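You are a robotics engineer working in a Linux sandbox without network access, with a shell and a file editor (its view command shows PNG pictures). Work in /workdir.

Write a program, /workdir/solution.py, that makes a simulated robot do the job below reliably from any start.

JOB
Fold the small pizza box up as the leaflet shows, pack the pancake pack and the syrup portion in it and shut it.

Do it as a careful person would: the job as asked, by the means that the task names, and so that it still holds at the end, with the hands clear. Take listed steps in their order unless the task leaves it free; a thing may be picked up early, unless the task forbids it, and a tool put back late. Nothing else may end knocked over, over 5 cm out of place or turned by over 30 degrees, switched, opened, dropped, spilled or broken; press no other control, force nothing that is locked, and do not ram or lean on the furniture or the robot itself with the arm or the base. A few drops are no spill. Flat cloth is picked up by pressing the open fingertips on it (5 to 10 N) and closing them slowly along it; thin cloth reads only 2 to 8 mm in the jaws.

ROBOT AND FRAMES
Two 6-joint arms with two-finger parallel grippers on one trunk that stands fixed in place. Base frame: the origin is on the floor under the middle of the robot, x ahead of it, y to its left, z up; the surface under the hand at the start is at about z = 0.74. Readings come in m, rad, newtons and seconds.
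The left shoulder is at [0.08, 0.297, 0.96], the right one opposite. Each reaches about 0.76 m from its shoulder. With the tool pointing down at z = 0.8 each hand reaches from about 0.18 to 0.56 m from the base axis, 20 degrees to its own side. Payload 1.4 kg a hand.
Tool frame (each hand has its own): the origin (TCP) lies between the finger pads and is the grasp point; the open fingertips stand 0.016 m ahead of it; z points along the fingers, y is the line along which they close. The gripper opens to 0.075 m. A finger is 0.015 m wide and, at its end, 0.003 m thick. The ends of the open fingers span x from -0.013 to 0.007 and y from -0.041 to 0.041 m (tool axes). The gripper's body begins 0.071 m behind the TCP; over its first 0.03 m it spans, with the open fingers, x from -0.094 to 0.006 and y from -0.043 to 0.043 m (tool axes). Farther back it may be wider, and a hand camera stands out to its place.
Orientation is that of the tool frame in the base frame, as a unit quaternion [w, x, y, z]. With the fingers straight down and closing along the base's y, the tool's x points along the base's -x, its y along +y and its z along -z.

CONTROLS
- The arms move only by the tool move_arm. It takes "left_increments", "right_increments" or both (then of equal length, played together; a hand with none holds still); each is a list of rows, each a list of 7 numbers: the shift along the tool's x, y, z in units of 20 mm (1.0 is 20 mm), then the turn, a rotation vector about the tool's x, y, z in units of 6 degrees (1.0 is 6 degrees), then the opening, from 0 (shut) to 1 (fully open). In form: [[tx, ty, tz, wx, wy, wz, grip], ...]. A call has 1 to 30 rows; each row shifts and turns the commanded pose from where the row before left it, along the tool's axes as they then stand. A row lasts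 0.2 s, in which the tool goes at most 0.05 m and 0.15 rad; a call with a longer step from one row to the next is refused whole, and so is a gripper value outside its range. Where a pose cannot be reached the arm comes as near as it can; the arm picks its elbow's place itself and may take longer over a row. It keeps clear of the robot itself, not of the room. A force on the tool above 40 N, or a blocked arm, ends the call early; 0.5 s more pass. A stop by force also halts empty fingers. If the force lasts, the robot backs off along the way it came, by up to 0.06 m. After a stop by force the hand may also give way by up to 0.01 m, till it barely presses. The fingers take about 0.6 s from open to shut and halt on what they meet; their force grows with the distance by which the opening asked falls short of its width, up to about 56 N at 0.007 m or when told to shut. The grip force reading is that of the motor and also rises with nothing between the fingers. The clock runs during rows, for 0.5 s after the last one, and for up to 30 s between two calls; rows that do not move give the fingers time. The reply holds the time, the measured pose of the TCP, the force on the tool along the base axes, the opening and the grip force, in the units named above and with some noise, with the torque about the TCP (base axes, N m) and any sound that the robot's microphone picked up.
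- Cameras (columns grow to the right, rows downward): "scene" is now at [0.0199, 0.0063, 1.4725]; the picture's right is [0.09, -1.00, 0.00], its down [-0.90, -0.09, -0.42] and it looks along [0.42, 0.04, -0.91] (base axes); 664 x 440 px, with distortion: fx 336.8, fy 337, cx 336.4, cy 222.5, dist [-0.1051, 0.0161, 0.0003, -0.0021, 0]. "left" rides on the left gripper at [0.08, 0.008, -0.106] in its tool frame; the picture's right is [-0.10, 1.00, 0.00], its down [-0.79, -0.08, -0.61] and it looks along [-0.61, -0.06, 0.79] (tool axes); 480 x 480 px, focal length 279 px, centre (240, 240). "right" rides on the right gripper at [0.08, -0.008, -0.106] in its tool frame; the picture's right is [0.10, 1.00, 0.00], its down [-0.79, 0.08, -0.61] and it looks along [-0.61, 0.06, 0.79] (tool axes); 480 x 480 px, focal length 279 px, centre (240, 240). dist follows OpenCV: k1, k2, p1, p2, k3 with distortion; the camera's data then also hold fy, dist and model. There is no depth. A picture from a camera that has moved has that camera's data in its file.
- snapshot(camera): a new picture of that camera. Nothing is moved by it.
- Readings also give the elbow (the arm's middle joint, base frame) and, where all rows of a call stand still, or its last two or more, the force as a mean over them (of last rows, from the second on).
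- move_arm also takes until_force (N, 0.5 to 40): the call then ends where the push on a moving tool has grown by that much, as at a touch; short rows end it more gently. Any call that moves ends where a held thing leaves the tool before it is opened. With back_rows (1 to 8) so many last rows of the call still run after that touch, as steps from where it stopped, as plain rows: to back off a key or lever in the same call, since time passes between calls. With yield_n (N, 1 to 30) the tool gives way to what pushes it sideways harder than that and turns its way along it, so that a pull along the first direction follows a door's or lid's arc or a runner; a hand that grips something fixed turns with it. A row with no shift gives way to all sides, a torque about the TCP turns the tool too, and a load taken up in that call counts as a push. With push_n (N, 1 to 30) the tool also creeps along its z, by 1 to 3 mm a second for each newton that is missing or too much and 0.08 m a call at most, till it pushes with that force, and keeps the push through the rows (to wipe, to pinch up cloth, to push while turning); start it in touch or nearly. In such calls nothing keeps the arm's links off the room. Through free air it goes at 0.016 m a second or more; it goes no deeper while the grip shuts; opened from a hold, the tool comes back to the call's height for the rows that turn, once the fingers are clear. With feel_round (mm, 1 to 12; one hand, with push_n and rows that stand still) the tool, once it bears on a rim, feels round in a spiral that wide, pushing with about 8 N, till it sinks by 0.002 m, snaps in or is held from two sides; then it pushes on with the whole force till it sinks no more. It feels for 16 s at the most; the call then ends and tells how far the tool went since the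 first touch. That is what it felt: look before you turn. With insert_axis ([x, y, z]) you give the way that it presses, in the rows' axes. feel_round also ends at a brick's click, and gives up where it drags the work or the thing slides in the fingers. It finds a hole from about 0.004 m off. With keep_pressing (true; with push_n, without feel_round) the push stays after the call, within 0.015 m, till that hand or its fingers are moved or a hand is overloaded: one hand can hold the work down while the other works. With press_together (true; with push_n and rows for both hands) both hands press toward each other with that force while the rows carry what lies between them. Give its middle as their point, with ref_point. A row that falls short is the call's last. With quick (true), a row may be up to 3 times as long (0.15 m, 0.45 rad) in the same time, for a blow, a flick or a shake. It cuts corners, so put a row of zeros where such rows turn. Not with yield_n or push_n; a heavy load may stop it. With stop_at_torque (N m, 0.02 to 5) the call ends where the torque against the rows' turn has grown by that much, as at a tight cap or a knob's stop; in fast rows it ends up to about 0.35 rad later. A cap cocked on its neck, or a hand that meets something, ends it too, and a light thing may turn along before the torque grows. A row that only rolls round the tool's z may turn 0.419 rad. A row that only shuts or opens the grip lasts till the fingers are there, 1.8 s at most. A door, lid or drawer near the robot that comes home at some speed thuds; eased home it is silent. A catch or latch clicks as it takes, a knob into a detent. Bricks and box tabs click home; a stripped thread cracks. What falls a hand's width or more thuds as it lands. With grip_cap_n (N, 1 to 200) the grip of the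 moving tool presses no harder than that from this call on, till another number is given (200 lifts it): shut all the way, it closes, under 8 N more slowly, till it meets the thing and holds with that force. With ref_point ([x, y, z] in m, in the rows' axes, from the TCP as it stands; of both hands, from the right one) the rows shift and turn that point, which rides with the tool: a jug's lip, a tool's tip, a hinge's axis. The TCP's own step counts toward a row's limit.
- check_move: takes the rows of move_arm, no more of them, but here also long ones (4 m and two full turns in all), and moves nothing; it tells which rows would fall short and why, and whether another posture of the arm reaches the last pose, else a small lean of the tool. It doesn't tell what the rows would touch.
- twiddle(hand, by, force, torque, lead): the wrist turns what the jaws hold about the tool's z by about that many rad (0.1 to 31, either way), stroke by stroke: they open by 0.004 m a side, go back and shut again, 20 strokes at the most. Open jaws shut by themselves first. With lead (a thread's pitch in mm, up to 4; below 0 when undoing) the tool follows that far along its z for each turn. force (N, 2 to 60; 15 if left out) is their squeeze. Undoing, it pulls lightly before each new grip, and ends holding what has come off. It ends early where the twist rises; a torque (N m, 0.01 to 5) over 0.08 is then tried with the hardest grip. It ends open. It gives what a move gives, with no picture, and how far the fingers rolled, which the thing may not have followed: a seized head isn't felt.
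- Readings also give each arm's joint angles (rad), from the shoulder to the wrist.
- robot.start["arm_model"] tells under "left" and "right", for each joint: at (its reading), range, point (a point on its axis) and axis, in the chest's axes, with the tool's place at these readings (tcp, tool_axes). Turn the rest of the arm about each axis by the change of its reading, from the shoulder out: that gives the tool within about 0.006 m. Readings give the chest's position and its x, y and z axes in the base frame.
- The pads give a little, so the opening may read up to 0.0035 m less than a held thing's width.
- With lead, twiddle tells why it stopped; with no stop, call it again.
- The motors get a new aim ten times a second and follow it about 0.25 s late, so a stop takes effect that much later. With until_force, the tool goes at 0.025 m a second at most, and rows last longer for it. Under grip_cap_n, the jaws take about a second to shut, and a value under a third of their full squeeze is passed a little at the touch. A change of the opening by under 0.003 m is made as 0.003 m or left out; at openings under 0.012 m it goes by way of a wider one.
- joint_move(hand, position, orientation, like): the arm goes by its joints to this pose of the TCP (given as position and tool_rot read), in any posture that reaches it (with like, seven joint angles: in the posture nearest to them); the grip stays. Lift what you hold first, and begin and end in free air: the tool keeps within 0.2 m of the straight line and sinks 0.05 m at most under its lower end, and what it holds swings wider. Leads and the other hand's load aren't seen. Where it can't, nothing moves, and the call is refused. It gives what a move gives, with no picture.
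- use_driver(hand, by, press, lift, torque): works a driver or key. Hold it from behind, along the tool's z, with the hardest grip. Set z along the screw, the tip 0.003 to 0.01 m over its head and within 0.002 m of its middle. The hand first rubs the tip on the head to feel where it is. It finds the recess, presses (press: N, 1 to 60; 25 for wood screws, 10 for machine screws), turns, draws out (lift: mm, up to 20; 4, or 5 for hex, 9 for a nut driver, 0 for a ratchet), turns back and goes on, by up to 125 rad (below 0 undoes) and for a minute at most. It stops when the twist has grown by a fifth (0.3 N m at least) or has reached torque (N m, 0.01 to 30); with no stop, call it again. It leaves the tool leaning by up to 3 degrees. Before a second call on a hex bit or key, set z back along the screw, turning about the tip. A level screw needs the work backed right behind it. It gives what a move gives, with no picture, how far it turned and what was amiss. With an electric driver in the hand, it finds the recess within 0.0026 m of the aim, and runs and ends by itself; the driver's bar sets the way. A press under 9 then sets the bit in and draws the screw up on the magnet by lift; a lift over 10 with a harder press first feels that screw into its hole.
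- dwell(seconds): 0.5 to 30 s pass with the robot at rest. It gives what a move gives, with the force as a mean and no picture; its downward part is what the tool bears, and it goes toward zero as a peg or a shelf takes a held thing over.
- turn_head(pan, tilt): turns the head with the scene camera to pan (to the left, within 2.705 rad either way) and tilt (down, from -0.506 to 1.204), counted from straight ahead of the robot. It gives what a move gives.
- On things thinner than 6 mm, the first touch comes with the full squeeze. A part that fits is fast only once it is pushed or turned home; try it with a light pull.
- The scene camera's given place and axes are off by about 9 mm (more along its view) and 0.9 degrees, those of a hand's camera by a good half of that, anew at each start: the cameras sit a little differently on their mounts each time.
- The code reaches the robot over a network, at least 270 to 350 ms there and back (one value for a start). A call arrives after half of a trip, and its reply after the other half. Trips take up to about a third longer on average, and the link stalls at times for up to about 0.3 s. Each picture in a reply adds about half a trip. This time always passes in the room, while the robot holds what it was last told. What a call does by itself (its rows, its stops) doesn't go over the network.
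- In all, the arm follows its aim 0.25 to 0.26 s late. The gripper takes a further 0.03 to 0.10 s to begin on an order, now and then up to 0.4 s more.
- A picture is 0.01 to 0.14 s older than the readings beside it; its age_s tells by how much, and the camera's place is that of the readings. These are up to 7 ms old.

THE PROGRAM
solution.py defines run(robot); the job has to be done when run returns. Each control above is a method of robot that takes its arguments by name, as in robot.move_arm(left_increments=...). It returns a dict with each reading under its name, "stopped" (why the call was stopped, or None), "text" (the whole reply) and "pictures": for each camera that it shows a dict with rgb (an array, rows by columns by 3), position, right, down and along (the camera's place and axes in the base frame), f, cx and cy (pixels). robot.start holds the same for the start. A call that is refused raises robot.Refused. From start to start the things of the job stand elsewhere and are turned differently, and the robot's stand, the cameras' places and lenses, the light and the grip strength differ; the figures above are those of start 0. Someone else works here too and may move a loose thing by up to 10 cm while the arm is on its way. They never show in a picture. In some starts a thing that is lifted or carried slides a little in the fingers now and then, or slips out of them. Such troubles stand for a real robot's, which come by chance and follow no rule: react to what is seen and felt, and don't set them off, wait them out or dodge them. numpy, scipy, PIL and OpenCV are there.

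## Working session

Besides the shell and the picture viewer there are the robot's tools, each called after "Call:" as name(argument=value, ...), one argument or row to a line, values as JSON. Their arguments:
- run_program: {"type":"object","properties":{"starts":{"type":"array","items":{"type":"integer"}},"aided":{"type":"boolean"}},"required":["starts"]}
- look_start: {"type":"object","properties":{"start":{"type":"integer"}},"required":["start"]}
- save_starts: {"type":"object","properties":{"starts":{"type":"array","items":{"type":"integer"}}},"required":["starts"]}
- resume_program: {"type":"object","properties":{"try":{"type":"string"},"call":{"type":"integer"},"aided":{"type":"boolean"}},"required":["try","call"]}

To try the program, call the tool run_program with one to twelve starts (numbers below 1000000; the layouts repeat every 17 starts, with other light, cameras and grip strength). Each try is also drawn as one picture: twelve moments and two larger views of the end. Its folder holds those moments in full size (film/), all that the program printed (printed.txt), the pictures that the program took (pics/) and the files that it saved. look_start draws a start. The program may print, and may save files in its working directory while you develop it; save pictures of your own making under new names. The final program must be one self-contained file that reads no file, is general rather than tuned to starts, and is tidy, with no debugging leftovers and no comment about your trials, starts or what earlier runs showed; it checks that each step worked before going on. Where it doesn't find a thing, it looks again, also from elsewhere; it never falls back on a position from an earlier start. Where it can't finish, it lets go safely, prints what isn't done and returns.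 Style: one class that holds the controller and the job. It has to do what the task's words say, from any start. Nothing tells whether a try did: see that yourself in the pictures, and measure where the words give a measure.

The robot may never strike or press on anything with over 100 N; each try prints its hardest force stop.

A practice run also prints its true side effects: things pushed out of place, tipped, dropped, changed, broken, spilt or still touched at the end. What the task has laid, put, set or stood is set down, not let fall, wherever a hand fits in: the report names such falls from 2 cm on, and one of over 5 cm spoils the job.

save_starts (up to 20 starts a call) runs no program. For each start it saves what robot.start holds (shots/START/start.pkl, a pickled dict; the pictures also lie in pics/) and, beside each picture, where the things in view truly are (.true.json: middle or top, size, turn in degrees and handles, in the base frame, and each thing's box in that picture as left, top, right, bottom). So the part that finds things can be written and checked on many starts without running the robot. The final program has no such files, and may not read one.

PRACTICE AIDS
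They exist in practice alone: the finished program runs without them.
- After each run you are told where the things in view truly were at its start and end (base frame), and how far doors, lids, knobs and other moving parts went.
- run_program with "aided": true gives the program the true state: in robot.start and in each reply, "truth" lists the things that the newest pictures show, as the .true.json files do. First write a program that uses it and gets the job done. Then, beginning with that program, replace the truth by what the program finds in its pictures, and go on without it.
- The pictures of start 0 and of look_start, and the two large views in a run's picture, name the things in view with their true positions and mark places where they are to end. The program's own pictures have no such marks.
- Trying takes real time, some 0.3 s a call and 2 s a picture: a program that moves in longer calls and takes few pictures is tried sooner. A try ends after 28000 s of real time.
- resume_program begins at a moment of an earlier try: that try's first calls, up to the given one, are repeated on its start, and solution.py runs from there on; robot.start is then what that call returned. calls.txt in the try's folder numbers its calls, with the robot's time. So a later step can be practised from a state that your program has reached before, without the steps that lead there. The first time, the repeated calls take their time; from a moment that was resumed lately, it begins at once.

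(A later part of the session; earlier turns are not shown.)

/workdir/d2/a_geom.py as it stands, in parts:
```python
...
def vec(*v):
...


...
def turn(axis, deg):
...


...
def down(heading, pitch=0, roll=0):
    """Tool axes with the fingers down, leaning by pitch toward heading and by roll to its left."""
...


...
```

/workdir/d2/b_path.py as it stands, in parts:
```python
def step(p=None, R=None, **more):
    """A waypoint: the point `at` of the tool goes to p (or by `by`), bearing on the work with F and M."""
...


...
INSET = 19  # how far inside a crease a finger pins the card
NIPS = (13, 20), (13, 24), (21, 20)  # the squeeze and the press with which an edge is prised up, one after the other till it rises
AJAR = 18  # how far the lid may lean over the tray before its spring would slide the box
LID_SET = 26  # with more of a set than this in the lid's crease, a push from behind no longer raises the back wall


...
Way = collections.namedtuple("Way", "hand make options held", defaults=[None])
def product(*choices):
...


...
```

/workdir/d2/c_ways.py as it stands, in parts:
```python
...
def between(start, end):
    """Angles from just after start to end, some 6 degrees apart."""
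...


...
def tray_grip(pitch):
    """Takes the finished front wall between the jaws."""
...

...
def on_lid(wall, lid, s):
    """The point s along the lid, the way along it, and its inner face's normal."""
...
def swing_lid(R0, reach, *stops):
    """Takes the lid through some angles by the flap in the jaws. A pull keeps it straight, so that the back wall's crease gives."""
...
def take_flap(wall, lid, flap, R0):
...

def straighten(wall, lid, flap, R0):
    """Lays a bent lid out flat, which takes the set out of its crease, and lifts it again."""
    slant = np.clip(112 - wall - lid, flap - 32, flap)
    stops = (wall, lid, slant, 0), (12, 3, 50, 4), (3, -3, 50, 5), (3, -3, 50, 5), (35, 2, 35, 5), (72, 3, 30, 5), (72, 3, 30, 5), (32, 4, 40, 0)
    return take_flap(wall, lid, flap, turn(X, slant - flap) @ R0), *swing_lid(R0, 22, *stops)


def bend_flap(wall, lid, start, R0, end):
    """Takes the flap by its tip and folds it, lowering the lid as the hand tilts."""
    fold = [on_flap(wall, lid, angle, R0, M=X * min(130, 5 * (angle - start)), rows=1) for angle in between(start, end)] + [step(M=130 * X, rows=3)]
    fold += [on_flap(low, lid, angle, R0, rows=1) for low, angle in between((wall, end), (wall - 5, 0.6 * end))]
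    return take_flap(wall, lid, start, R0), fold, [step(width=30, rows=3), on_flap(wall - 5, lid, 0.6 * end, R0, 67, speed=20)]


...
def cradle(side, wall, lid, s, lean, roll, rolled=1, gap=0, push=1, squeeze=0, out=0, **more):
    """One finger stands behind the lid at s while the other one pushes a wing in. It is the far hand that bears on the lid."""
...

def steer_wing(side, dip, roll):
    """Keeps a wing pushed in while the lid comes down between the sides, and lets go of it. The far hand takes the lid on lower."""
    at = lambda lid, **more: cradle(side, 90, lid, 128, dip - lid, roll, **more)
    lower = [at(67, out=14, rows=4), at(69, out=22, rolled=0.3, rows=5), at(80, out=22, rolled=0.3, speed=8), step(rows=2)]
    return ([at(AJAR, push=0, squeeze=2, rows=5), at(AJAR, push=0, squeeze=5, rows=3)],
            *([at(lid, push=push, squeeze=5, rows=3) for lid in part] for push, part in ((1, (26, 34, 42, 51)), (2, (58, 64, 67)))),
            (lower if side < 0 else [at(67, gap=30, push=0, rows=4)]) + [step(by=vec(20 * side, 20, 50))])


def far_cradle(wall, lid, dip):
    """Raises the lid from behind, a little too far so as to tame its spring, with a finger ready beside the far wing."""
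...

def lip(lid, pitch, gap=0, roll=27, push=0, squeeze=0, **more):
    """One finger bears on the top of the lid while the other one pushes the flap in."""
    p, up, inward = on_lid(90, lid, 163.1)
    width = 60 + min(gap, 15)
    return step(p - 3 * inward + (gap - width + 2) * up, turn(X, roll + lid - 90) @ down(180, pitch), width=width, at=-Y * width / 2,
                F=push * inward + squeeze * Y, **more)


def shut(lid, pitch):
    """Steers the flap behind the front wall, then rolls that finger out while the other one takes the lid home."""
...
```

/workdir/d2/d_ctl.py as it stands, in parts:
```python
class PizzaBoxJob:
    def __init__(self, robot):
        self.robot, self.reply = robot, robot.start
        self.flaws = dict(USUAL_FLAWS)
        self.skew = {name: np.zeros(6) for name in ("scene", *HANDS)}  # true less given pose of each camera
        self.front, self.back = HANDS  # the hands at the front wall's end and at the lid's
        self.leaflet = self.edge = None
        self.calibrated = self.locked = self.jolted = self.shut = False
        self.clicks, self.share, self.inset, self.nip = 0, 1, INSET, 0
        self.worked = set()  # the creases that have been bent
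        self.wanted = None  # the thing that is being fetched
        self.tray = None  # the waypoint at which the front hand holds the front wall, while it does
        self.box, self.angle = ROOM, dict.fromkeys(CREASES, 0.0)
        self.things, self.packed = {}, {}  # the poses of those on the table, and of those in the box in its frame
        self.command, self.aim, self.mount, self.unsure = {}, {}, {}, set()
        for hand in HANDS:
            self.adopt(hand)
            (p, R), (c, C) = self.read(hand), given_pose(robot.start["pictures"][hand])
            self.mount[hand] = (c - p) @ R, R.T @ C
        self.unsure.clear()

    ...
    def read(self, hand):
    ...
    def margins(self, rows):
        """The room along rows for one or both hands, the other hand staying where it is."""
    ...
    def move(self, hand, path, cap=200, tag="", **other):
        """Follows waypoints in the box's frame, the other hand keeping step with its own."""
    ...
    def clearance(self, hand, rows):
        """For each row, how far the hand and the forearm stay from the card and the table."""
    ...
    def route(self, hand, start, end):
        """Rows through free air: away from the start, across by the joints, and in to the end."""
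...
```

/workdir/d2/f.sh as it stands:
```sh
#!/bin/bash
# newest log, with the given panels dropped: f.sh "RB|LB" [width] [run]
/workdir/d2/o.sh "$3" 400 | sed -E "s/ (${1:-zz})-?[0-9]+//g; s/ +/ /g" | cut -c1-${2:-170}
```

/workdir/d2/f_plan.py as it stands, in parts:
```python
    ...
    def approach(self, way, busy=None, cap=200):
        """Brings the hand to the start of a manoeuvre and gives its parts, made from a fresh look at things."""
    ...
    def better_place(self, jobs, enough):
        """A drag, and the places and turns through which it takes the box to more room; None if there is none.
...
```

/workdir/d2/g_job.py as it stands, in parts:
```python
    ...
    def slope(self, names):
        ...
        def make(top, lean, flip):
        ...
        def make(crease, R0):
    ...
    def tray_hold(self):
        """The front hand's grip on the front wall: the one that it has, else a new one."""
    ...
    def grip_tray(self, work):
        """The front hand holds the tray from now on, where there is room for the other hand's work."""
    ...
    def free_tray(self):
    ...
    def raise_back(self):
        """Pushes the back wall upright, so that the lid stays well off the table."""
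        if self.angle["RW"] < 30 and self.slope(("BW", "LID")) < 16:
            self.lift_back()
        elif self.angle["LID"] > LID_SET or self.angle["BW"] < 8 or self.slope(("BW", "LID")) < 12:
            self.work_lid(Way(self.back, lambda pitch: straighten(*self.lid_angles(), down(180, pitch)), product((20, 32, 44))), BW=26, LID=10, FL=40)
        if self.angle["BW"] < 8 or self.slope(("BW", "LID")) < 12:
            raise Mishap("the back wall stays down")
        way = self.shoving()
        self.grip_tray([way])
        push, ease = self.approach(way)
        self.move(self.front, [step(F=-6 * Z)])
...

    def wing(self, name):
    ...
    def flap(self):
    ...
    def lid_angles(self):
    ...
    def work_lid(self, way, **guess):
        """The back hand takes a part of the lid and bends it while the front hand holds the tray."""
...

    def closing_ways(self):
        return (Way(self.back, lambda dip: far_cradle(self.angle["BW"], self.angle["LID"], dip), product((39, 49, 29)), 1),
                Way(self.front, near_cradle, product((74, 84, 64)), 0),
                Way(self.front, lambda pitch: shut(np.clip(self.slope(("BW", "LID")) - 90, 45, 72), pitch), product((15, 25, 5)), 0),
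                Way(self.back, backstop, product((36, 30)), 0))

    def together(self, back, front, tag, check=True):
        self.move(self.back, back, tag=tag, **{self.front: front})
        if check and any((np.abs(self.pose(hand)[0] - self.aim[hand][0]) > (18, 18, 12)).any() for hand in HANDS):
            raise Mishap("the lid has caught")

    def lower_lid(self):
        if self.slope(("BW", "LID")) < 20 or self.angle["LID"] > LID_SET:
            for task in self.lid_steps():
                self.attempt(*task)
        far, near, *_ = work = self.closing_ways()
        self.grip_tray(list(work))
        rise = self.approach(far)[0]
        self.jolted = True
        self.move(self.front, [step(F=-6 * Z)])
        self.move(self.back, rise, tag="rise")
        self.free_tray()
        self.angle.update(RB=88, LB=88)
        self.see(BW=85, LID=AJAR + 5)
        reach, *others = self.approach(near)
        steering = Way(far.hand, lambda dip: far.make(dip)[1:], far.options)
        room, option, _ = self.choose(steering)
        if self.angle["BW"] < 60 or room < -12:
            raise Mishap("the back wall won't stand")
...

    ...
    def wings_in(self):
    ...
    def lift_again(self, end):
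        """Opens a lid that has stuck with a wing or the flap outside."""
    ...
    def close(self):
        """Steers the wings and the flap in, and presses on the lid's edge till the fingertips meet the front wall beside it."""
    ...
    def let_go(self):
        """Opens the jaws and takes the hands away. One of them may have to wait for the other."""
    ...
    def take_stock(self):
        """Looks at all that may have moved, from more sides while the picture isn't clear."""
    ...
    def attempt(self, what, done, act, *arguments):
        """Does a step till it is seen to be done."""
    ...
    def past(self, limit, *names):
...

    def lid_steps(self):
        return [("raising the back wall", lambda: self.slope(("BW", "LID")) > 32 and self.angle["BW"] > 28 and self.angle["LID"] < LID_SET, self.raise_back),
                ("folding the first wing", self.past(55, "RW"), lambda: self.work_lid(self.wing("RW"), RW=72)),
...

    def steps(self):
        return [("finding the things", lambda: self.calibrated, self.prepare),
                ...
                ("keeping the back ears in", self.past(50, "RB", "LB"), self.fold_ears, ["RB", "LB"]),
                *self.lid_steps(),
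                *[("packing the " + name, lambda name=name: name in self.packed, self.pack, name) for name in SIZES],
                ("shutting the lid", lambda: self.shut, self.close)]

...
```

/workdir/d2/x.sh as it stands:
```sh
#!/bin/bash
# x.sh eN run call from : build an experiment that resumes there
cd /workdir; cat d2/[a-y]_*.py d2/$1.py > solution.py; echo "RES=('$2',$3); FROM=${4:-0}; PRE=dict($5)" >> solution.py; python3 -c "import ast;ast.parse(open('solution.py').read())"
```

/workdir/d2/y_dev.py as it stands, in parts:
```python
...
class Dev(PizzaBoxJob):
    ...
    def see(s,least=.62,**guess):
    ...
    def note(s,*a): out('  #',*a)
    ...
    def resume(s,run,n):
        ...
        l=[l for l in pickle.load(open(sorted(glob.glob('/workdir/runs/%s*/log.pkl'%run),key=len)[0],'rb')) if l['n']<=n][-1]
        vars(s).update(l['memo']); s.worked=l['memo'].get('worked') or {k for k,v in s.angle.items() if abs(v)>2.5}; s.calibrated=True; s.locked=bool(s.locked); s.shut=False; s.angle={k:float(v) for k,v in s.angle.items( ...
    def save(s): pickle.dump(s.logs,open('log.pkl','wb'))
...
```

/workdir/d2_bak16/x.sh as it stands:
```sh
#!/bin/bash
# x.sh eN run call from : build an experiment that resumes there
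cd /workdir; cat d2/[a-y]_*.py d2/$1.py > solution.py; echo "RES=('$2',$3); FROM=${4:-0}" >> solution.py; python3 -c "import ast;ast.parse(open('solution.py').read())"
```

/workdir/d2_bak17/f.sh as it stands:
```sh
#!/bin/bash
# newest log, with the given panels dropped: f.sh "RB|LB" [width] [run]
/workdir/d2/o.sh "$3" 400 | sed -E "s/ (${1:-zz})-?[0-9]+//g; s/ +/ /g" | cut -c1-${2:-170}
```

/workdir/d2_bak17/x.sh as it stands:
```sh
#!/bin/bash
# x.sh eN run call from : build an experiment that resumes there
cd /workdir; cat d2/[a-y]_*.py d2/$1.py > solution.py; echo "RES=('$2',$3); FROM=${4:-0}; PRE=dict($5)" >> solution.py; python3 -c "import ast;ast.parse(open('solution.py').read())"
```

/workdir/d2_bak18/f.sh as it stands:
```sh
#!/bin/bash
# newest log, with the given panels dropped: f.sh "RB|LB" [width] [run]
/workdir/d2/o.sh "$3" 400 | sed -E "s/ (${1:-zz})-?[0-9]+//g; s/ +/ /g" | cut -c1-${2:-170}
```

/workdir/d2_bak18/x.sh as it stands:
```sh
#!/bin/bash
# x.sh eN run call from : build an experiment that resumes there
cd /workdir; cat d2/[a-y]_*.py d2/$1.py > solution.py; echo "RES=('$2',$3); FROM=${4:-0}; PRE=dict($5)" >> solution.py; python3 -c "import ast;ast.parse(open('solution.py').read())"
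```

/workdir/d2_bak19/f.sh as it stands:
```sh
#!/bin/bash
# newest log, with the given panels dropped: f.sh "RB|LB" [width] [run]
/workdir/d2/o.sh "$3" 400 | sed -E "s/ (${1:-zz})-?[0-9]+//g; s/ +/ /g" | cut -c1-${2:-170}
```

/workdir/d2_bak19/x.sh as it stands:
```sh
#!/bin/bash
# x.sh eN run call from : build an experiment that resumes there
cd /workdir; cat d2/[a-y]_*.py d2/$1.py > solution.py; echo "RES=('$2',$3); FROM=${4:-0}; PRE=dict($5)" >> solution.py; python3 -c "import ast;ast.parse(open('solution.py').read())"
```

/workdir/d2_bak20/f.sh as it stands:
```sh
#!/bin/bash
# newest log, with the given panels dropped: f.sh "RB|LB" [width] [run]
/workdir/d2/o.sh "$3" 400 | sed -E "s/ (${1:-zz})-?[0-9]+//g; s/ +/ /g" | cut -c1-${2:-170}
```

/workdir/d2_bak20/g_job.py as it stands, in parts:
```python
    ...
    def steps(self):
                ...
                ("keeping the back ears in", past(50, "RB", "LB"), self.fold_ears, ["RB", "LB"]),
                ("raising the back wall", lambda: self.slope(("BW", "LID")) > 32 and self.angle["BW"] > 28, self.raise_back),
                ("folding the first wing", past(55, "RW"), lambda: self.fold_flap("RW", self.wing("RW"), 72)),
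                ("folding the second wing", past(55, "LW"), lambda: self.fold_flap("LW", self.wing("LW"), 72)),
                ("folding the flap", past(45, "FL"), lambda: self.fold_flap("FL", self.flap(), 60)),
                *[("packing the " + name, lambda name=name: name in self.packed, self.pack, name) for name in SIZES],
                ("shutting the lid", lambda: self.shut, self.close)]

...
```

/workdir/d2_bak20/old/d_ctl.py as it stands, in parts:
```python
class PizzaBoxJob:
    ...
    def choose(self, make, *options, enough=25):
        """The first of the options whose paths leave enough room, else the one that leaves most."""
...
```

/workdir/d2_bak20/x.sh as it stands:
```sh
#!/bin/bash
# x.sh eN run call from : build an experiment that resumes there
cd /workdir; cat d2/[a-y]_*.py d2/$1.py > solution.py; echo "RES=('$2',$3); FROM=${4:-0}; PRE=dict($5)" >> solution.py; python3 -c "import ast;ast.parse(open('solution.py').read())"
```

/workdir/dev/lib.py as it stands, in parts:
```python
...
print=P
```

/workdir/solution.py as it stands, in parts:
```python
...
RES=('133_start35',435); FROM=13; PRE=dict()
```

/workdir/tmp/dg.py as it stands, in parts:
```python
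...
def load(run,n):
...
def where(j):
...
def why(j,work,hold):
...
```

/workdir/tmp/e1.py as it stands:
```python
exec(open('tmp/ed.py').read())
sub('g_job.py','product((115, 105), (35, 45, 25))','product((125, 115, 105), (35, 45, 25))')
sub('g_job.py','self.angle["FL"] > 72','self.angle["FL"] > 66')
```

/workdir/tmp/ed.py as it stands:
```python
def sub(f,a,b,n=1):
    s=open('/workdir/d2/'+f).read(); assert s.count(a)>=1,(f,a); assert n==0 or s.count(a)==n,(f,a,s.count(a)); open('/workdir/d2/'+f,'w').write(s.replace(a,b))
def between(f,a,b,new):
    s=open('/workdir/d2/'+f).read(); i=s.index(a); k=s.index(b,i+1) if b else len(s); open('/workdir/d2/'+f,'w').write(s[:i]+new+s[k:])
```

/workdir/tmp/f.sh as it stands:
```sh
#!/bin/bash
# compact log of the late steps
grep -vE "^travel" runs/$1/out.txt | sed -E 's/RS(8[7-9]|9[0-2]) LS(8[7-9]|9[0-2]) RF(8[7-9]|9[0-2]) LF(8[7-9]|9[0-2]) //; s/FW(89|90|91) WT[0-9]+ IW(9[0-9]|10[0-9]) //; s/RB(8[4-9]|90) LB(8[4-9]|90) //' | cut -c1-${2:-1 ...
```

```bash
cd /workdir; tmp/f.sh 135_start35 190 | head -70
```

```text
   see[438] box[362 65] y154 BW90 LID75 RW87 LW88 FL55 sh0.99 
reopen[443] l[0 -113 119] e[0 2 -1] F[-1 -2 0] w75/0 | box[361 62] y154 BW87 LID66 RW87 LW87 FL55  
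   see[445] box[361 62] y154 BW87 LID66 RW87 LW87 FL55 sh0.96 
reopen[450] l[0 -24 226] e[0 1 0] F[-1 -1 1] w75/0 | box[361 62] y154 BW47 LID36 RW67 LW64 FL54  
   see[452] box[361 62] y154 BW47 LID36 RW67 LW64 FL54 sh0.93 
  # == shutting the lid 452
   see[454] box[361 62] y154 BW47 LID36 RW67 LW64 FL54 sh0.99 ERR LW+6
  # inbox pan [31 11 0] sT0.24 sB0.73 err3
   see[455] box[361 62] y154 BW47 LID36 RW67 LW64 FL54 sh0.99 ERR LW+6 FL+5
  # inbox syr [-42 7 0] sT0.24 sB0.55 err2
  # == raising the back wall 455
take[459] l[-1 -82 32] e[-1 1 2] F[1 0 0] w9/28 | box[360 61] y154 BW46 LID36 RW67 LW64 FL54  
  # place -103 -> 20 cost 2 [ 0 -3  3]
slide[460] l[-2 -82 31] e[-2 1 1] F[1 1 -2] w9/28 | box[363 -13] y177 BW46 LID36 RW67 LW64 FL54  
take[467] r[-1 131 217] e[-1 4 2] F[0 0 -1] w2/53 | box[363 -13] y177 BW46 LID51 RW66 LW64 FL28  
fold[469] r[-3 267 152] e[-3 0 7] F[0 -1 -2] w2/53 | box[363 -19] y178 t1 z0.742 BW46 LID28 RW66 LW64 FL34  
   see[473] box[363 -19] y178 BW46 LID22 RW66 LW64 FL44 sh1.00 
shove[479] r[-5 84 54] e[-5 -6 11] F[1 -3 0] | box[363 -15] y178 BW90 LID23 RW66 LW64 FL44  
   see[483] box[363 -15] y178 BW90 LID24 RW66 LW64 FL48 sh0.94 
  # == folding the first wing 483
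  # == folding the second wing 483
  # == folding the flap 483
  # place -50 -> 20 cost 1 [ 0  1 -2]
slide[485] l[8 -84 31] e[6 1 1] F[-1 -3 -9] w9/23 | box[354 11] y162 BW34 LID24 RW66 LW64 FL48  
  # choose 3
rise[493] r[-63 35 174] e[-2 0 3] F[1 0 0] w75/0 | box[355 11] y162 BW34 LID46 RW64 LW64 FL48  
   see[497] box[355 11] y162 BW68 LID46 RW64 LW64 FL48 sh0.98 
near[502] l[69 41 172] e[1 2 1] F[1 -1 -1] w75/0 | box[355 11] y162 BW68 LID46 RW64 LW64 FL48  
wings[503] r[-31 38 172] e[3 4 2] F[4 0 0] w75/1 l[47 43 176] e[-7 2 4] F[-5 1 1] w51/2 | box[346 13] y168 BW64 LID51 RW67 LW106 FL47  
wings[504] r[-22 -23 148] e[12 -1 25] F[2 -2 -4] w75/2 r[-2 -3 1] l[31 -15 151] e[-23 3 23] F[-3 0 -3] w51/0 r[2 6 2] | box[351 50] y164 BW70 LID55 RW61 LW105 FL44  
  # MISHAP the lid has caught
   see[509] box[337 62] y165 BW72 LID46 RW57 LW64 FL44 sh0.89 ERR  MOVED53
   see[512] box[337 66] y167 BW31 LID23 RW57 LW64 FL44 sh0.97 ERR BW-11 LID+13
   see[513] box[337 66] y167 BW31 LID23 RW57 LW64 FL44 sh0.99 ERR BW-7 LID+8
  # inbox pan [30 13 0] sT0.25 sB0.73 err4
   see[514] box[337 66] y167 BW31 LID23 RW57 LW64 FL44 sh0.98 ERR LID+5
  # inbox syr [-47 8 0] sT0.24 sB0.56 err4
  # == raising the back wall 514
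take[518] l[0 -81 30] e[0 2 0] F[0 0 1] w9/33 | box[337 66] y167 BW31 LID22 RW57 LW64 FL44  
  # place -20 -> 20 cost 1 [0 0 2]
slide[519] l[-4 -81 30] e[-4 2 0] F[1 1 -3] w9/34 | box[340 67] y-178 BW31 LID22 RW57 LW64 FL44  
take[526] r[-1 224 182] e[-1 1 2] F[1 1 0] w2/53 | box[340 67] y-178 BW31 LID22 RW57 LW64 FL46  
fold[527] r[-2 267 150] e[-2 0 4] F[-1 0 1] w2/53 | box[340 62] y-178 t1 z0.743 BW31 LID26 RW57 LW64 FL34  
   see[531] box[340 62] y-178 t1 z0.742 BW31 LID21 RW57 LW64 FL44 sh0.97 
shove[537] r[-5 82 54] e[-5 -7 11] F[0 -3 0] | box[340 67] y-177 BW89 LID24 RW57 LW64 FL44  
   see[541] box[340 67] y-177 BW89 LID24 RW57 LW64 FL46 sh0.99 
  # == folding the first wing 541
  # == folding the second wing 541
  # == folding the flap 541
  # place -31 -> 20 cost 1 [ 1  1 -1]
slide[543] l[1 -83 30] e[-2 1 0] F[-3 -1 -7] w9/34 | box[359 90] y174 BW33 LID23 RW57 LW64 FL46  
  # choose 3
rise[551] r[-60 36 171] e[1 1 1] F[0 0 -2] w75/0 | box[359 90] y174 BW33 LID44 RW57 LW63 FL46  
   see[555] box[359 90] y174 BW69 LID46 RW57 LW64 FL46 sh0.99 
near[560] l[68 40 172] e[0 2 1] F[1 -1 -1] w75/0 | box[359 90] y174 BW69 LID46 RW57 LW64 FL46  
wings[561] r[-34 38 172] e[0 4 2] F[4 0 -1] w75/1 l[47 43 176] e[-7 3 4] F[-4 0 0] w51/1 | box[350 94] y-179 t1 z0.742 BW63 LID51 RW67 LW104 FL48  
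wings[562] r[-25 -22 150] e[9 -1 28] F[7 -3 -5] w75/0 r[-3 -3 1] l[29 -11 151] e[-25 6 24] F[-2 0 -2] w51/0 r[2 6 2] | box[347 124] y179 BW70 LID55 RW61 LW103 FL45  
  # MISHAP the lid has caught
   see[567] box[326 135] y177 BW74 LID47 RW57 LW64 FL44 sh0.96 ERR  MOVED54
   see[572] box[325 143] y179 BW31 LID22 RW57 LW64 FL44 sh0.96 ERR BW-10 LID+11 LW-7
   see[574] box[325 143] y179 BW31 LID22 RW57 LW64 FL44 sh0.97 ERR BW-10 LID+11 LW-7
  # inbox pan [27 15 0] sT0.25 sB0.77 lT0.26 lB0.16 err6
   see[576] box[325 143] y179 BW31 LID22 RW57 LW64 FL44 sh0.97 ERR BW-10 LID+12 LW-7
  # inbox syr [-49 10 0] sT0.18 sB0.56 lT0.28 lB0.14 err4
  # == raising the back wall 576
   see[579] box[325 143] y179 BW31 LID22 RW57 LW64 FL44 sh0.97 ERR BW-9 LID+10 LW-6
take[580] l[-1 -81 29] e[-1 2 -1] F[-1 0 -1] w9/26 | box[325 143] y179 BW31 LID22 RW57 LW64 FL44  
  # place 1 -> 20 cost 0 [0 0 1]
slide[581] l[-2 -82 29] e[-2 1 -1] F[1 -1 -2] w9/26 | box[325 144] y-174 BW30 LID22 RW57 LW64 FL44  
   see[583] box[325 144] y-174 BW30 LID22 RW57 LW64 FL44 sh0.95 ERR BW-7 LID+7 LW-6
```

```bash
cd /workdir; tmp/f.sh 135_start35 170 | tail -n +71 | grep -v "inbox\|== fold" | head -44
```

```text
take[588] r[0 229 181] e[0 1 3] F[0 0 0] w2/53 | box[325 144] y-174 BW30 LID22 RW57 LW64 FL44  
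fold[589] r[-2 265 151] e[-2 -2 5] F[-1 -1 0] w2/53 | box[326 141] y-173 BW30 LID24 RW57 LW64 FL34  
   see[593] box[326 141] y-173 BW30 LID21 RW57 LW64 FL44 sh0.97 
shove[599] r[-4 84 55] e[-4 -6 12] F[0 -4 0] | box[326 144] y-173 BW90 LID26 RW57 LW64 FL44  
   see[603] box[326 144] y-173 BW90 LID24 RW57 LW64 FL45 sh0.96 
  # place -44 -> 20 cost 2 [3 0 2]
slide[605] l[-4 -81 29] e[-5 2 -1] F[-2 1 -2] w9/26 | box[389 146] y-157 BW34 LID23 RW57 LW64 FL45  
take[612] r[0 214 192] e[0 3 4] F[0 0 1] w2/53 | box[390 145] y-157 BW34 LID23 RW57 LW64 FL47  
fold[613] r[-3 218 178] e[-3 1 6] F[-1 0 0] w2/53 | box[392 143] y-157 BW34 LID23 RW57 LW64 FL75  
   see[617] box[392 143] y-157 BW34 LID23 RW57 LW64 FL64 sh0.97 
  # place -471 -> 20 cost 2 [ 0 -1 -4]
slide[619] l[9 -88 29] e[1 -1 -1] F[-2 0 -6] w9/26 | box[388 125] y173 BW30 LID22 RW57 LW64 FL64  
  # choose -3
rise[629] r[-60 36 166] e[1 1 -4] F[0 0 0] w74/0 | box[388 125] y173 BW30 LID43 RW57 LW64 FL63  
   see[633] box[381 129] y175 BW68 LID45 RW57 LW65 FL63 sh0.93 ERR LW-5 d[-5 -2] y-1.7
   see[637] box[381 130] y175 BW68 LID44 RW57 LW65 FL63 sh0.99 ERR RW-5 d[-3 -1] y0.0
  # MISHAP the back wall won't stand
   see[642] box[354 145] y178 BW61 LID37 RW57 LW64 FL63 sh0.97 ERR  MOVED31
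   see[647] box[355 144] y179 BW60 LID23 RW57 LW64 FL64 sh0.97 ERR LID+7
   see[649] box[355 144] y179 BW60 LID23 RW57 LW64 FL64 sh0.97 ERR LID+5
  # == raising the back wall 653
take[657] l[1 -82 29] e[1 1 -1] F[0 0 0] w9/26 | box[355 144] y178 BW33 LID23 RW57 LW64 FL64  
take[662] r[-1 214 185] e[-1 3 2] F[0 1 0] w2/53 | box[355 144] y178 BW33 LID25 RW57 LW64 FL56  
fold[664] r[-3 263 153] e[-3 -4 7] F[2 1 1] w2/53 | box[356 143] y179 BW33 LID22 RW57 LW64 FL32  
   see[668] box[356 143] y179 BW33 LID20 RW57 LW64 FL48 sh0.96 
  # MISHAP the back wall stays down
   see[672] box[356 143] y179 BW33 LID20 RW57 LW64 FL48 sh0.90 ERR RW+15
   see[676] box[356 143] y179 BW7 LID20 RW57 LW64 FL48 sh0.99 
take[680] l[0 -81 30] e[0 2 0] F[-1 0 -1] w9/26 | box[356 143] y179 BW7 LID20 RW57 LW64 FL48  
take[685] r[-2 290 105] e[-2 2 3] F[0 0 0] w2/53 | box[356 143] y179 BW7 LID19 RW57 LW64 FL48  
fold[686] r[-3 265 152] e[-3 -2 6] F[0 1 -1] w2/53 | box[357 140] y179 BW7 LID27 RW57 LW64 FL33  
   see[690] box[357 141] y179 BW7 LID20 RW57 LW64 FL48 sh0.96 
  # MISHAP the back wall stays down
   see[694] box[357 141] y179 BW7 LID20 RW57 LW64 FL48 sh0.89 ERR RW+15
   see[698] box[357 141] y179 BW6 LID20 RW57 LW64 FL48 sh0.89 
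take[702] l[1 -81 29] e[1 2 -1] F[-1 0 0] w9/27 | box[357 141] y179 BW6 LID19 RW57 LW64 FL48  
take[707] r[0 292 101] e[0 2 3] F[0 0 0] w2/53 | box[357 141] y179 BW6 LID18 RW57 LW64 FL48  
fold[708] r[-3 267 148] e[-3 0 3] F[0 0 0] w2/53 | box[359 139] y179 BW6 LID28 RW57 LW64 FL34  
   see[712] box[358 139] y179 BW6 LID19 RW57 LW64 FL48 sh0.96 
  # MISHAP the back wall stays down
   see[716] box[358 139] y179 BW6 LID19 RW57 LW64 FL48 sh0.89 ERR RW+15
   see[720] box[358 139] y179 BW6 LID19 RW57 LW64 FL48 sh0.99 
take[724] l[1 -83 30] e[1 0 0] F[0 0 0] w9/26 | box[358 141] y179 BW6 LID19 RW57 LW64 FL48  
take[729] r[-2 295 97] e[-2 2 2] F[0 1 0] w2/53 | box[358 141] y179 BW6 LID18 RW57 LW64 FL48  
```

```bash
cd /workdir; cat > tmp/e.py <<'E'
exec(open('tmp/ed.py').read())
between('c_ways.py','def straighten(','def bend_flap(','''def lift_folded_lid(wall, lid, flap, R0):
    return take_flap(wall, lid, flap, R0), *swing_lid(R0, 22, (wall, lid, flap, 0), (12, 3, 40, 4), (35, 4, 25, 5), (72, 4, 15, 5), (72, 4, 15, 5), (32, 4, 30, 0))


''')
between('c_ways.py','def steer_wing(','def lip(','''def steer_wing(side, dip, roll, start):
    """Keeps a wing pushed in while the lid comes down between the sides, and lets go of it. The far hand takes the lid on lower."""
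    at = lambda wall, lid, **more: cradle(side, wall, lid, 128, dip - max(AJAR, wall + lid - 90), roll, **more)
    stops = [start + u * (vec(90, 67) - start) for u in (0.16, 0.33, 0.49, 0.67, 0.82, 0.94, 1)]
    lower = [at(90, 67, out=14, rows=4), at(90, 69, out=22, rolled=0.3, rows=5), at(90, 80, out=22, rolled=0.3, speed=8), step(rows=2)]
    return ([at(*start, push=0, squeeze=2, rows=5), at(*start, push=0, squeeze=5, rows=3)],
            *([at(*stop, push=push, squeeze=5, rows=3) for stop in part] for push, part in ((1, stops[:4]), (2, stops[4:]))),
            (lower if side < 0 else [at(90, 67, gap=30, push=0, rows=4)]) + [step(by=vec(20 * side, 20, 50))])


def beside_wing(side, dip, roll, start, rolled=0.7, out=0):
    """Comes up to the standing lid from behind, with a finger ready beside a wing."""
    first = cradle(side, *start, 128, dip - AJAR, roll, rolled, 30, 0, out=out)
    return [dict(first, p=first["p"] - 30 * on_lid(*start, 0)[2]), dict(first, speed=10)]


def stand_lid(wall, lid, dip):
    """Raises the lid from behind, a little too far so as to tame its spring, and ends beside the far wing."""
    stops = [*np.linspace((wall, lid, 148, np.clip(112 - wall - lid, 45, 88)), (90, 16, 146, 30), 4), (90, 31, 140, 20)]
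    first = cradle(-1, *stops[0], 24, 0.2, 30, 0, out=14)
    rise = [dict(first, p=first["p"] + vec(0, 30, -13)), dict(first, speed=10)]
    rise += [cradle(-1, *stop, 24, 0.2, 30, out=14, speed=15) for stop in stops[1:]]
    return rise + [cradle(-1, 90, AJAR, 128, dip - AJAR, 29, rolled, 30, out=26, speed=10) for rolled in (0.2, 0.9)]


''')
sub('g_job.py','''        elif self.angle["LID"] > LID_SET or self.angle["BW"] < 8 or self.slope(("BW", "LID")) < 12:
            self.work_lid(Way(self.back, lambda pitch: straighten(*self.lid_angles(), down(180, pitch)), product((20, 32, 44))), BW=26, LID=10, FL=40)
''','''        elif self.angle["BW"] < 8 or self.slope(("BW", "LID")) < 12:
            self.work_lid(Way(self.back, lambda pitch: lift_folded_lid(*self.lid_angles(), down(180, pitch)), product((20, 32, 44))), BW=26, LID=5, FL=35)
''')
sub('g_job.py',''' and self.angle["BW"] > 28 and self.angle["LID"] < LID_SET, self.raise_back)''',''' and self.angle["BW"] > 28, self.raise_back)''')
between('g_job.py','    def closing_ways(','                Way(self.front, lambda pitch: shut(','''    def closing_ways(self):
        """A lid that has been lowered before is too limp to raise the back wall, so its wings are taken where it stands."""
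        start = lambda: self.lid_angles()[:2] if self.limp else (90, AJAR)

        def far(dip):
            reach = beside_wing(-1, dip, 29, start(), 0.9, 26) if self.limp else stand_lid(*self.lid_angles()[:2], dip)
            return reach, *steer_wing(-1, dip, 29, start())

        return (Way(self.back, far, product((39, 49, 29)), 1),
                Way(self.front, lambda dip: (beside_wing(1, dip, 45, start()), *steer_wing(1, dip, 45, start())), product((74, 84, 64)), 0),
''')
between('g_job.py','    def lower_lid(','        reach, *others = self.approach(near)','''    def lower_lid(self):
        if self.slope(("BW", "LID")) < 20 or self.angle["BW"] < self.angle["LID"] + 3:
            for task in self.lid_steps():
                self.attempt(*task)
        self.limp = self.angle["LID"] > 15
        far, near, *_ = work = self.closing_ways()
        self.grip_tray(list(work))
        rise = self.approach(far)[0]
        self.jolted = True
        self.move(self.front, [step(F=-6 * Z)])
        self.move(self.back, rise, tag="rise")
        self.free_tray()
        self.angle.update({"RB": 88, "LB": 88} | ({} if self.limp else dict(BW=85, LID=AJAR + 5)))
        self.see(BW=self.angle["BW"], LID=self.angle["LID"])
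''')
sub('g_job.py','''        if self.angle["BW"] < 60 or room < -12:''','''        if self.angle["BW"] < 60 and not self.limp or room < -12:''')
sub('b_path.py','''LID_SET = 26  # with more of a set than this in the lid's crease, a push from behind no longer raises the back wall
''','')
sub('d_ctl.py','self.locked = self.jolted = self.shut = False','self.locked = self.jolted = self.limp = self.shut = False')
sub('y_dev.py',"s.shut=False; s.angle","s.shut=False; s.limp=False; s.angle")
E
python3 tmp/e.py; d2/b.sh e1
cat > tmp/t1.py <<'E'
exec(open('/workdir/tmp/dg.py').read())
for r,n in (('135_start35',455),('133_start49',456),('135_start35',514),('133_start49',489)):
    j=load(r,n); j.limp=True; work=list(j.closing_ways()); print(r,where(j),[round(a) for a in j.lid_angles()],why(j,work,None))
    j.tray={**tray_grip(15)[0],**tray_grip(15)[1],'width':0}
    f=j.better_place([(work,j.tray_hold())],12)
    if f: j.box=f[1][-1],turn(Z,f[2][-1])@j.box[1]
    print('   ',where(j),why(j,work,j.tray_hold()))
    rows={w.hand:j.rows(w.hand,sum(w.make(*j.choose(w)[1])[1:],[])) for w in work[:2]}; print('   arms',j.margins(rows)['arms'])
j=load('133_start35',412); j.limp=False; work=list(j.closing_ways());rows={w.hand:j.rows(w.hand,sum(w.make(*j.choose(w)[1])[1:],[])) for w in work[:2]}; print('   arms',j.margins(rows)['arms'])
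E
python3 tmp/t1.py
```

```text
135_start35 (376,64,155) [46, 37, 60]  | r 37 (39,) {} | l 1 (84,) {'joint': 1, 'force': 9} | l 49 (15,) {} | r 57 (36,) {} card 59
   # place 2 -> 20 cost 1 [ 0  1 -1]
    (376,89,147)  | r 61 (39,) {} | l 24 (74,) {} | l 72 (15,) {} | r 42 (36,) {} | l 95 (None,) {} card 53
   arms 30.570318273733484
133_start49 (370,124,165) [44, 37, 51]  | r 25 (39,) {} | l 4 (84,) {'joint': 4, 'force': 12} | l 65 (15,) {} | r 57 (36,) {} card 64
   # place 4 -> 20 cost 1 [ 1  1 -1]
    (390,149,157)  | r 45 (39,) {} | l 33 (84,) {} | l 87 (15,) {} | r 57 (36,) {} | l 98 (None,) {} card 75
   arms 26.83931543995846
135_start35 (352,70,167) [27, 28, 43]  | r -363 (29,) {'joint': -363, 'table': -32} | l -293 (84,) {'reach': -293, 'joint': -133, 'plate': -17, 'force': -125} | l 29 (15,) {} | r 57 (36,) {} card 32
    (352,70,167)  | r -363 (29,) {'joint': -363, 'table': -32} | l -293 (84,) {'reach': -293, 'joint': -133, 'plate': -17, 'force': -125} | l 29 (15,) {} | r 57 (36,) {} | l 72 (None,) {} card 32
   arms -3.206987100377546
133_start49 (355,181,171) [47, 39, 39]  | r 15 (29,) {} | l 1 (84,) {'joint': 1, 'force': 9} | l 70 (15,) {} | r 57 (36,) {} card 56
   # place 1 -> 20 cost 1 [ 1  0 -2]
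    (375,181,155)  | r 61 (39,) {} | l 30 (84,) {} | l 97 (15,) {} | r 57 (36,) {} | l 99 (None,) {} card 59
   arms 27.193653085497985
   arms 33.60778517794448
```

```bash
cd /workdir; cat > tmp/e.py <<'E'
exec(open('tmp/ed.py').read())
between('g_job.py','    def lower_lid(','        far, near, *_ = work','''    def lower_lid(self):
        if self.slope(("BW", "LID")) < 20 or self.angle["BW"] < self.angle["LID"]:
            self.raise_back()
        if self.angle["FL"] < 38:
            self.work_lid(self.flap(), FL=60)
        self.limp = self.angle["LID"] > 20 and self.slope(("BW", "LID")) > 66
''')
between('g_job.py','    def lid_steps(self):','    def steps(self):','')
sub('g_job.py','''                *self.lid_steps(),
''','''                ("raising the back wall", lambda: self.slope(("BW", "LID")) > 32 and self.angle["BW"] > 28, self.raise_back),
                ("folding the first wing", self.past(55, "RW"), lambda: self.work_lid(self.wing("RW"), RW=72)),
                ("folding the second wing", self.past(55, "LW"), lambda: self.work_lid(self.wing("LW"), LW=72)),
                ("folding the flap", self.past(45, "FL"), lambda: self.work_lid(self.flap(), FL=60)),
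''')
E
python3 tmp/e.py; cat > d2/e5.py <<'E'
def experiment(j):
    j.resume(*RES); j.let_go(); j.take_stock()
    if j.wings_in():
        j.lift_again(20)
    for _ in range(2):
        try: j.close(); break
        except Mishap as m: j.note('MISHAP',m); j.let_go(); j.take_stock()
E
d2/x.sh e5 133_start35 435 13
```

```text
(no output)
```

Call:
resume_program(
  try="133_start35",
  call=435,
  aided=true,
)

```text
start 35: the program ran to its end; ended at 1398 s after 103 calls; force stops 0; side effects: none; picture: runs/136_start35/film.png
truly, at the start (base frame, m): small pizza box middle [0.297, -0.009, 0.741], turned -164.0 degrees; pancake pack middle [0.425, 0.231, 0.751], turned 146.0 degrees; small pizza box inside top [0.297, -0.011, 0.743], turned -164.0 degrees; syrup portion middle [0.314, -0.401, 0.749], turned -133.0 degrees; small pizza box lid middle [0.358, -0.22, 0.741], turned to 0.0 degrees (shut 90.0, open 0.0); small pizza box right lid wing middle [0.266, -0.25, 0.741], turned to 0.0 degrees (shut 90.0, open 0.0); small pizza box back wall middle [0.328, -0.117, 0.741], turned to -0.0 degrees (shut 90.0, open 0.0); small pizza box right back ear middle [0.225, -0.146, 0.741], turned to 0.0 degrees (shut 90.0, open 0.0); small pizza box lid flap middle [0.386, -0.318, 0.741], turned to 0.0 degrees (shut 90.0, open 0.0); small pizza box front wall middle [0.265, 0.099, 0.741], turned to -0.0 degrees (shut 90.0, open 0.0); small pizza box left lid wing middle [0.452, -0.196, 0.741], turned to 0.0 degrees (shut 90.0, open 0.0); small pizza box wall top middle [0.257, 0.126, 0.741], turned to -0.0 degrees (shut 90.0, open 0.0); small pizza box right front ear middle [0.162, 0.069, 0.741], turned to -0.0 degrees (shut 90.0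, open 0.0); small pizza box right side middle [0.194, -0.039, 0.741], turned to 0.0 degrees (shut 90.0, open 0.0); small pizza box inner wall middle [0.249, 0.154, 0.741], turned to 0.0 degrees (shut 90.0, open 0.0); small pizza box left back ear middle [0.431, -0.087, 0.741], turned to 0.0 degrees (shut 90.0, open 0.0)
truly, at the end (base frame, m): small pizza box middle [0.391, 0.113, 0.741], turned 152.0 degrees; pancake pack middle [0.341, 0.128, 0.754], turned 64.0 degrees; small pizza box wall top middle [0.43, 0.187, 0.793], turned to 78.9 degrees (shut 90.0, open 0.0); small pizza box right side middle [0.318, 0.151, 0.767], turned to 88.6 degrees (shut 90.0, open 0.0); small pizza box front wall middle [0.431, 0.19, 0.767], turned to 89.6 degrees (shut 90.0, open 0.0); small pizza box inner wall middle [0.428, 0.184, 0.769], turned to 100.2 degrees (shut 90.0, open 0.0); small pizza box right lid wing middle [0.259, 0.051, 0.865], turned to 53.6 degrees (shut 90.0, open 0.0); small pizza box lid flap middle [0.332, -0.001, 0.957], turned to 45.1 degrees (shut 90.0, open 0.0); small pizza box lid middle [0.33, -0.003, 0.86], turned to 36.3 degrees (shut 90.0, open 0.0)
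truly, parts that move: small pizza box lid turns from 90 (shut) to 0 (open) degrees: 0 at the start, 0 to 75.2 on the way, 36.3 at the end; small pizza box right lid wing turns from 90 (shut) to 0 (open) degrees: 0 at the start, 0 to 87.3 on the way, 53.6 at the end; small pizza box back wall turns from 90 (shut) to 0 (open) degrees: -0 at the start, -0 to 90.5 on the way, 71.4 at the end; small pizza box right back ear turns from 90 (shut) to 0 (open) degrees: 0 at the start, 0 to 90 on the way, 88 at the end; small pizza box lid flap turns from 90 (shut) to 0 (open) degrees: 0 at the start, 0 to 55.2 on the way, 45.1 at the end; small pizza box front wall turns from 90 (shut) to 0 (open) degrees: -0 at the start, -0 to 89.7 on the way, 89.6 at the end; small pizza box left lid wing turns from 90 (shut) to 0 (open) degrees: 0 at the start, 0 to 114.4 on the way, 64 at the end; small pizza box wall top turns from 90 (shut) to 0 (open) degrees: -0 at the start, -0 to 80.2 on the way, 78.9 at the end
```

```bash
cd /workdir; tmp/f.sh 136_start35 200 | grep -v inbox | head -60
```

```text
   see[438] box[362 65] y154 BW90 LID75 RW87 LW88 FL55 sh0.99 
reopen[443] l[1 -24 226] e[1 2 -1] F[-2 -1 0] w75/0 | box[361 63] y154 BW46 LID36 RW67 LW64 FL54  
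   see[445] box[361 63] y154 BW46 LID36 RW67 LW64 FL54 sh0.94 
   see[448] box[361 63] y154 BW46 LID36 RW67 LW64 FL54 sh0.98 ERR LW+5
take[455] l[-1 -81 30] e[-1 2 0] F[0 0 0] w9/26 | box[360 61] y154 BW46 LID36 RW67 LW64 FL54  
  # place 0 -> 20 cost 1 [ 0  1 -1]
slide[456] l[0 -83 30] e[0 0 0] F[-1 -1 -2] w9/26 | box[360 86] y146 BW46 LID36 RW67 LW64 FL54  
  # choose 0
rise[464] r[-62 131 167] e[-1 1 2] F[0 -1 -1] w75/0 | box[360 86] y146 BW46 LID36 RW66 LW64 FL54  
   see[468] box[360 86] y146 BW46 LID36 RW66 LW64 FL54 sh0.99 
  # route -18 29
   see[475] box[295 168] y-172 t7 z0.751 BW29 LID29 RW63 LW64 FL44 sh0.38 ERR lost
  # MISHAP the box is not as expected
  tight {'l joints': 3}
   see[480] box[294 162] y-173 BW35 LID27 RW62 LW64 FL44 sh0.90 ERR BW-5 LID+6 LW+5 FL-15 MOVED101
  # route -2 20
  tight {'l joints': 3}
   see[484] box[298 162] y-170 BW35 LID28 RW62 LW64 FL47 sh0.98 
  # place -214 -> 0 cost 26 [ 5 -4 -7]
drag[493] l[-81 -8 32] e[1 2 0] F[-1 -1 -1] w2/54 | box[295 162] y-170 BW35 LID28 RW62 LW64 FL47  
slide[495] l[-80 -9 30] e[2 1 -3] F[-1 0 -2] w2/53 | box[392 66] y135 BW35 LID28 RW62 LW64 FL47  
  tight {'l joints': -5}
   see[498] box[392 67] y135 BW35 LID28 RW62 LW64 FL47 sh0.98 ERR  pan109
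  # route -2 25
  tight {'l joints': -5}
   see[500] box[392 67] y135 BW35 LID28 RW62 LW64 FL47 sh0.96 ERR  pan109
take[509] l[-1 -81 29] e[-1 2 -1] F[0 0 -1] w9/25 | box[389 64] y134 BW36 LID28 RW62 LW64 FL47  
  # place -17 -> 20 cost 1 [0 0 2]
slide[510] l[-4 -81 29] e[-4 2 -1] F[1 0 -2] w9/26 | box[392 63] y149 BW36 LID28 RW62 LW64 FL47  
  # choose 4
rise[518] r[-62 34 174] e[-1 -1 3] F[-1 -2 0] w75/0 | box[392 63] y150 BW36 LID48 RW60 LW62 FL47  
   see[522] box[392 63] y150 BW66 LID48 RW60 LW62 FL47 sh0.98 
near[527] l[69 42 170] e[1 3 -2] F[0 1 0] w75/0 | box[392 63] y150 BW66 LID48 RW60 LW62 FL47  
wings[528] r[-36 35 174] e[-2 2 4] F[5 0 -1] w75/0 l[49 40 174] e[-5 -1 2] F[-6 1 0] w51/2 | box[387 69] y154 t2 z0.744 BW60 LID56 RW67 LW106 FL50  
wings[529] r[-25 -23 141] e[9 -1 19] F[2 -3 -4] w75/0 l[33 -20 147] e[-21 -3 19] F[-1 0 -1] w51/0 r[0 5 1] | box[398 80] y150 BW72 LID60 RW54 LW114 FL51  
  # MISHAP the lid has caught
   see[534] box[391 111] y152 BW71 LID47 RW54 LW72 FL44 sh0.83 ERR lost
   see[537] box[391 113] y152 BW71 LID36 RW54 LW64 FL45 sh0.91 ERR  MOVED49
END robot 1394 s, real 280 s, cpu 83 s, calls 537
```

```bash
cd /workdir; cat > tmp/e.py <<'E'
exec(open('tmp/ed.py').read())
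between('c_ways.py','def beside_wing(','def lip(','''def far_cradle(wall, lid, dip, start):
    """Raises the lid from behind, a stiff one a little too far so as to tame its spring, with a finger ready beside the far wing."""
    stops = [*np.linspace((wall, lid, 148, np.clip(112 - wall - lid, 45, 88)), (start[0], start[1] - 2, 146, 30), 4), (start[0], max(31, start[1]), 140, 20)]
    first = cradle(-1, *stops[0], 24, 0.2, 30, 0, out=14)
    rise = [dict(first, p=first["p"] + vec(0, 30, -13)), dict(first, speed=10)]
    rise += [cradle(-1, *stop, 24, 0.2, 30, out=14, speed=15) for stop in stops[1:]]
    rise += [cradle(-1, *start, 128, dip - 18, 29, rolled, 30, out=26, speed=10) for rolled in (0.2, 0.9)]
    return rise, *steer_wing(-1, dip, 29, start)


def near_cradle(dip, start):
    first = cradle(1, *start, 128, dip - 18, 45, 0.7, 30, 0)
    return [dict(first, p=first["p"] - 30 * on_lid(*start, 0)[2]), dict(first, speed=10)], *steer_wing(1, dip, 45, start)


''')
sub('c_ways.py','dip - max(AJAR, wall + lid - 90)','dip - max(18, wall + lid - 90)')
between('g_job.py','    def closing_ways(','                Way(self.front, lambda pitch: shut(','''    def closing_ways(self):
        return (Way(self.back, lambda dip: far_cradle(*self.lid_angles()[:2], dip, self.ajar), product((39, 49, 29)), 1),
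                Way(self.front, lambda dip: near_cradle(dip, self.ajar), product((74, 84, 64)), 0),
''')
sub('g_job.py','''        self.limp = self.angle["LID"] > 20 and self.slope(("BW", "LID")) > 66
''','''        self.ajar = AJAR[self.angle["LID"] > 18]
''')
sub('g_job.py','''        self.angle.update({"RB": 88, "LB": 88} | ({} if self.limp else dict(BW=85, LID=AJAR + 5)))
        self.see(BW=self.angle["BW"], LID=self.angle["LID"])
''','''        self.angle.update(RB=88, LB=88)
        self.see(BW=self.ajar[0] - 4, LID=self.ajar[1] + 4)
''')
sub('g_job.py','''        if self.angle["BW"] < 60 and not self.limp or room < -12:''','''        if self.angle["BW"] < self.ajar[0] - 22 or room < -12:''')
sub('b_path.py','''AJAR = 18  # how far the lid may lean over the tray before its spring would slide the box
''','''# The angles of the back wall and the lid at which the wings are pushed in: for a stiff lid, and for one that has been lowered before.
AJAR = {False: (90, 18), True: (59, 43)}
''')
sub('d_ctl.py','self.locked = self.jolted = self.limp = self.shut = False','self.locked = self.jolted = self.shut = False')
sub('d_ctl.py','self.clicks, self.share, self.inset, self.nip = 0, 1, INSET, 0','self.clicks, self.share, self.inset, self.nip, self.ajar = 0, 1, INSET, 0, AJAR[False]')
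sub('y_dev.py',"s.limp=False; ","")
E
python3 tmp/e.py; d2/b.sh e1; grep -n "AJAR" d2/*.py | cut -c1-140
cat > tmp/t1.py <<'E'
exec(open('/workdir/tmp/dg.py').read())
for r,n in (('135_start35',455),('133_start49',456),('135_start35',514),('133_start49',489),('133_start35',412)):
    j=load(r,n); j.ajar=AJAR[j.angle['LID']>18]; work=list(j.closing_ways()); print(r,where(j),[round(a) for a in j.lid_angles()])
    j.tray={**tray_grip(15)[0],**tray_grip(15)[1],'width':0}
    f=j.better_place([(work,j.tray_hold())],12)
    if f: j.box=f[1][-1],turn(Z,f[2][-1])@j.box[1]
    print('   ',where(j),why(j,work,j.tray_hold()))
    rows={w.hand:j.rows(w.hand,sum(w.make(*j.choose(w)[1])[1:],[])) for w in work[:2]}; print('   arms',j.margins(rows)['arms'])
    j.aim[j.back]=j.rows(j.back,work[0].make(*j.choose(work[0])[1])[0])[-1]; j.angle.update(BW=j.ajar[0],LID=j.ajar[1])
    j.aim[j.front]=j.rows(j.front,[step(vec(0,-108,91),down(180,15),width=40)])[0]
    goal=j.choose(work[1],[j.aim[j.back]])[2][0]; rt=j.route(j.front,j.aim[j.front],goal); print('   route clear',j.clearance(j.front,rt).min(),len(rt))
E
python3 tmp/t1.py
```

```text
d2/b_path.py:64:AJAR = {False: (90, 18), True: (59, 43)}
d2/d_ctl.py:10:        self.clicks, self.share, self.inset, self.nip, self.ajar = 0, 1, INSET, 0, AJAR[False]
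d2/g_job.py:362:        self.ajar = AJAR[self.angle["LID"] > 18]
135_start35 (376,64,155) [46, 37, 60]
    (376,64,155)  | r 61 (39,) {} | l 20 (74,) {} | l 49 (15,) {} | r 57 (36,) {} | l 95 (None,) {} card 59
   arms 32.53428884009068
   route clear 18.84771715883291 27
133_start49 (370,124,165) [44, 37, 51]
    (370,124,165)  | r 61 (39,) {} | l 16 (84,) {} | l 65 (15,) {} | r 57 (36,) {} | l 91 (None,) {} card 64
   arms 28.779372523880603
   route clear 18.220983787816987 27
135_start35 (352,70,167) [27, 28, 43]
    (352,70,167)  | r 54 (39,) {} | l 24 (84,) {} | l 29 (15,) {} | r 57 (36,) {} | l 72 (None,) {} card 32
   arms 32.68306720219498
   # route 5 27
   route clear 16.343760414011182 27
133_start49 (355,181,171) [47, 39, 39]
   # place 2 -> 20 cost 1 [ 1  0 -2]
    (375,181,155)  | r 61 (39,) {} | l 30 (84,) {} | l 97 (15,) {} | r 57 (36,) {} | l 99 (None,) {} card 59
   arms 27.366080762434393
   route clear 15.2324086009877 28
133_start35 (372,61,159) [24, 0, 57]
    (372,61,159)  | r 12 (39,) {'table': 12} | l 32 (84,) {} | l 39 (15,) {} | r 57 (36,) {} | l 42 (None,) {} card 16
   arms 33.60778517794448
   route clear 17.56504965075713 24
```

```bash
cd /workdir; d2/x.sh e5 133_start35 435 13
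```

```text
(no output)
```

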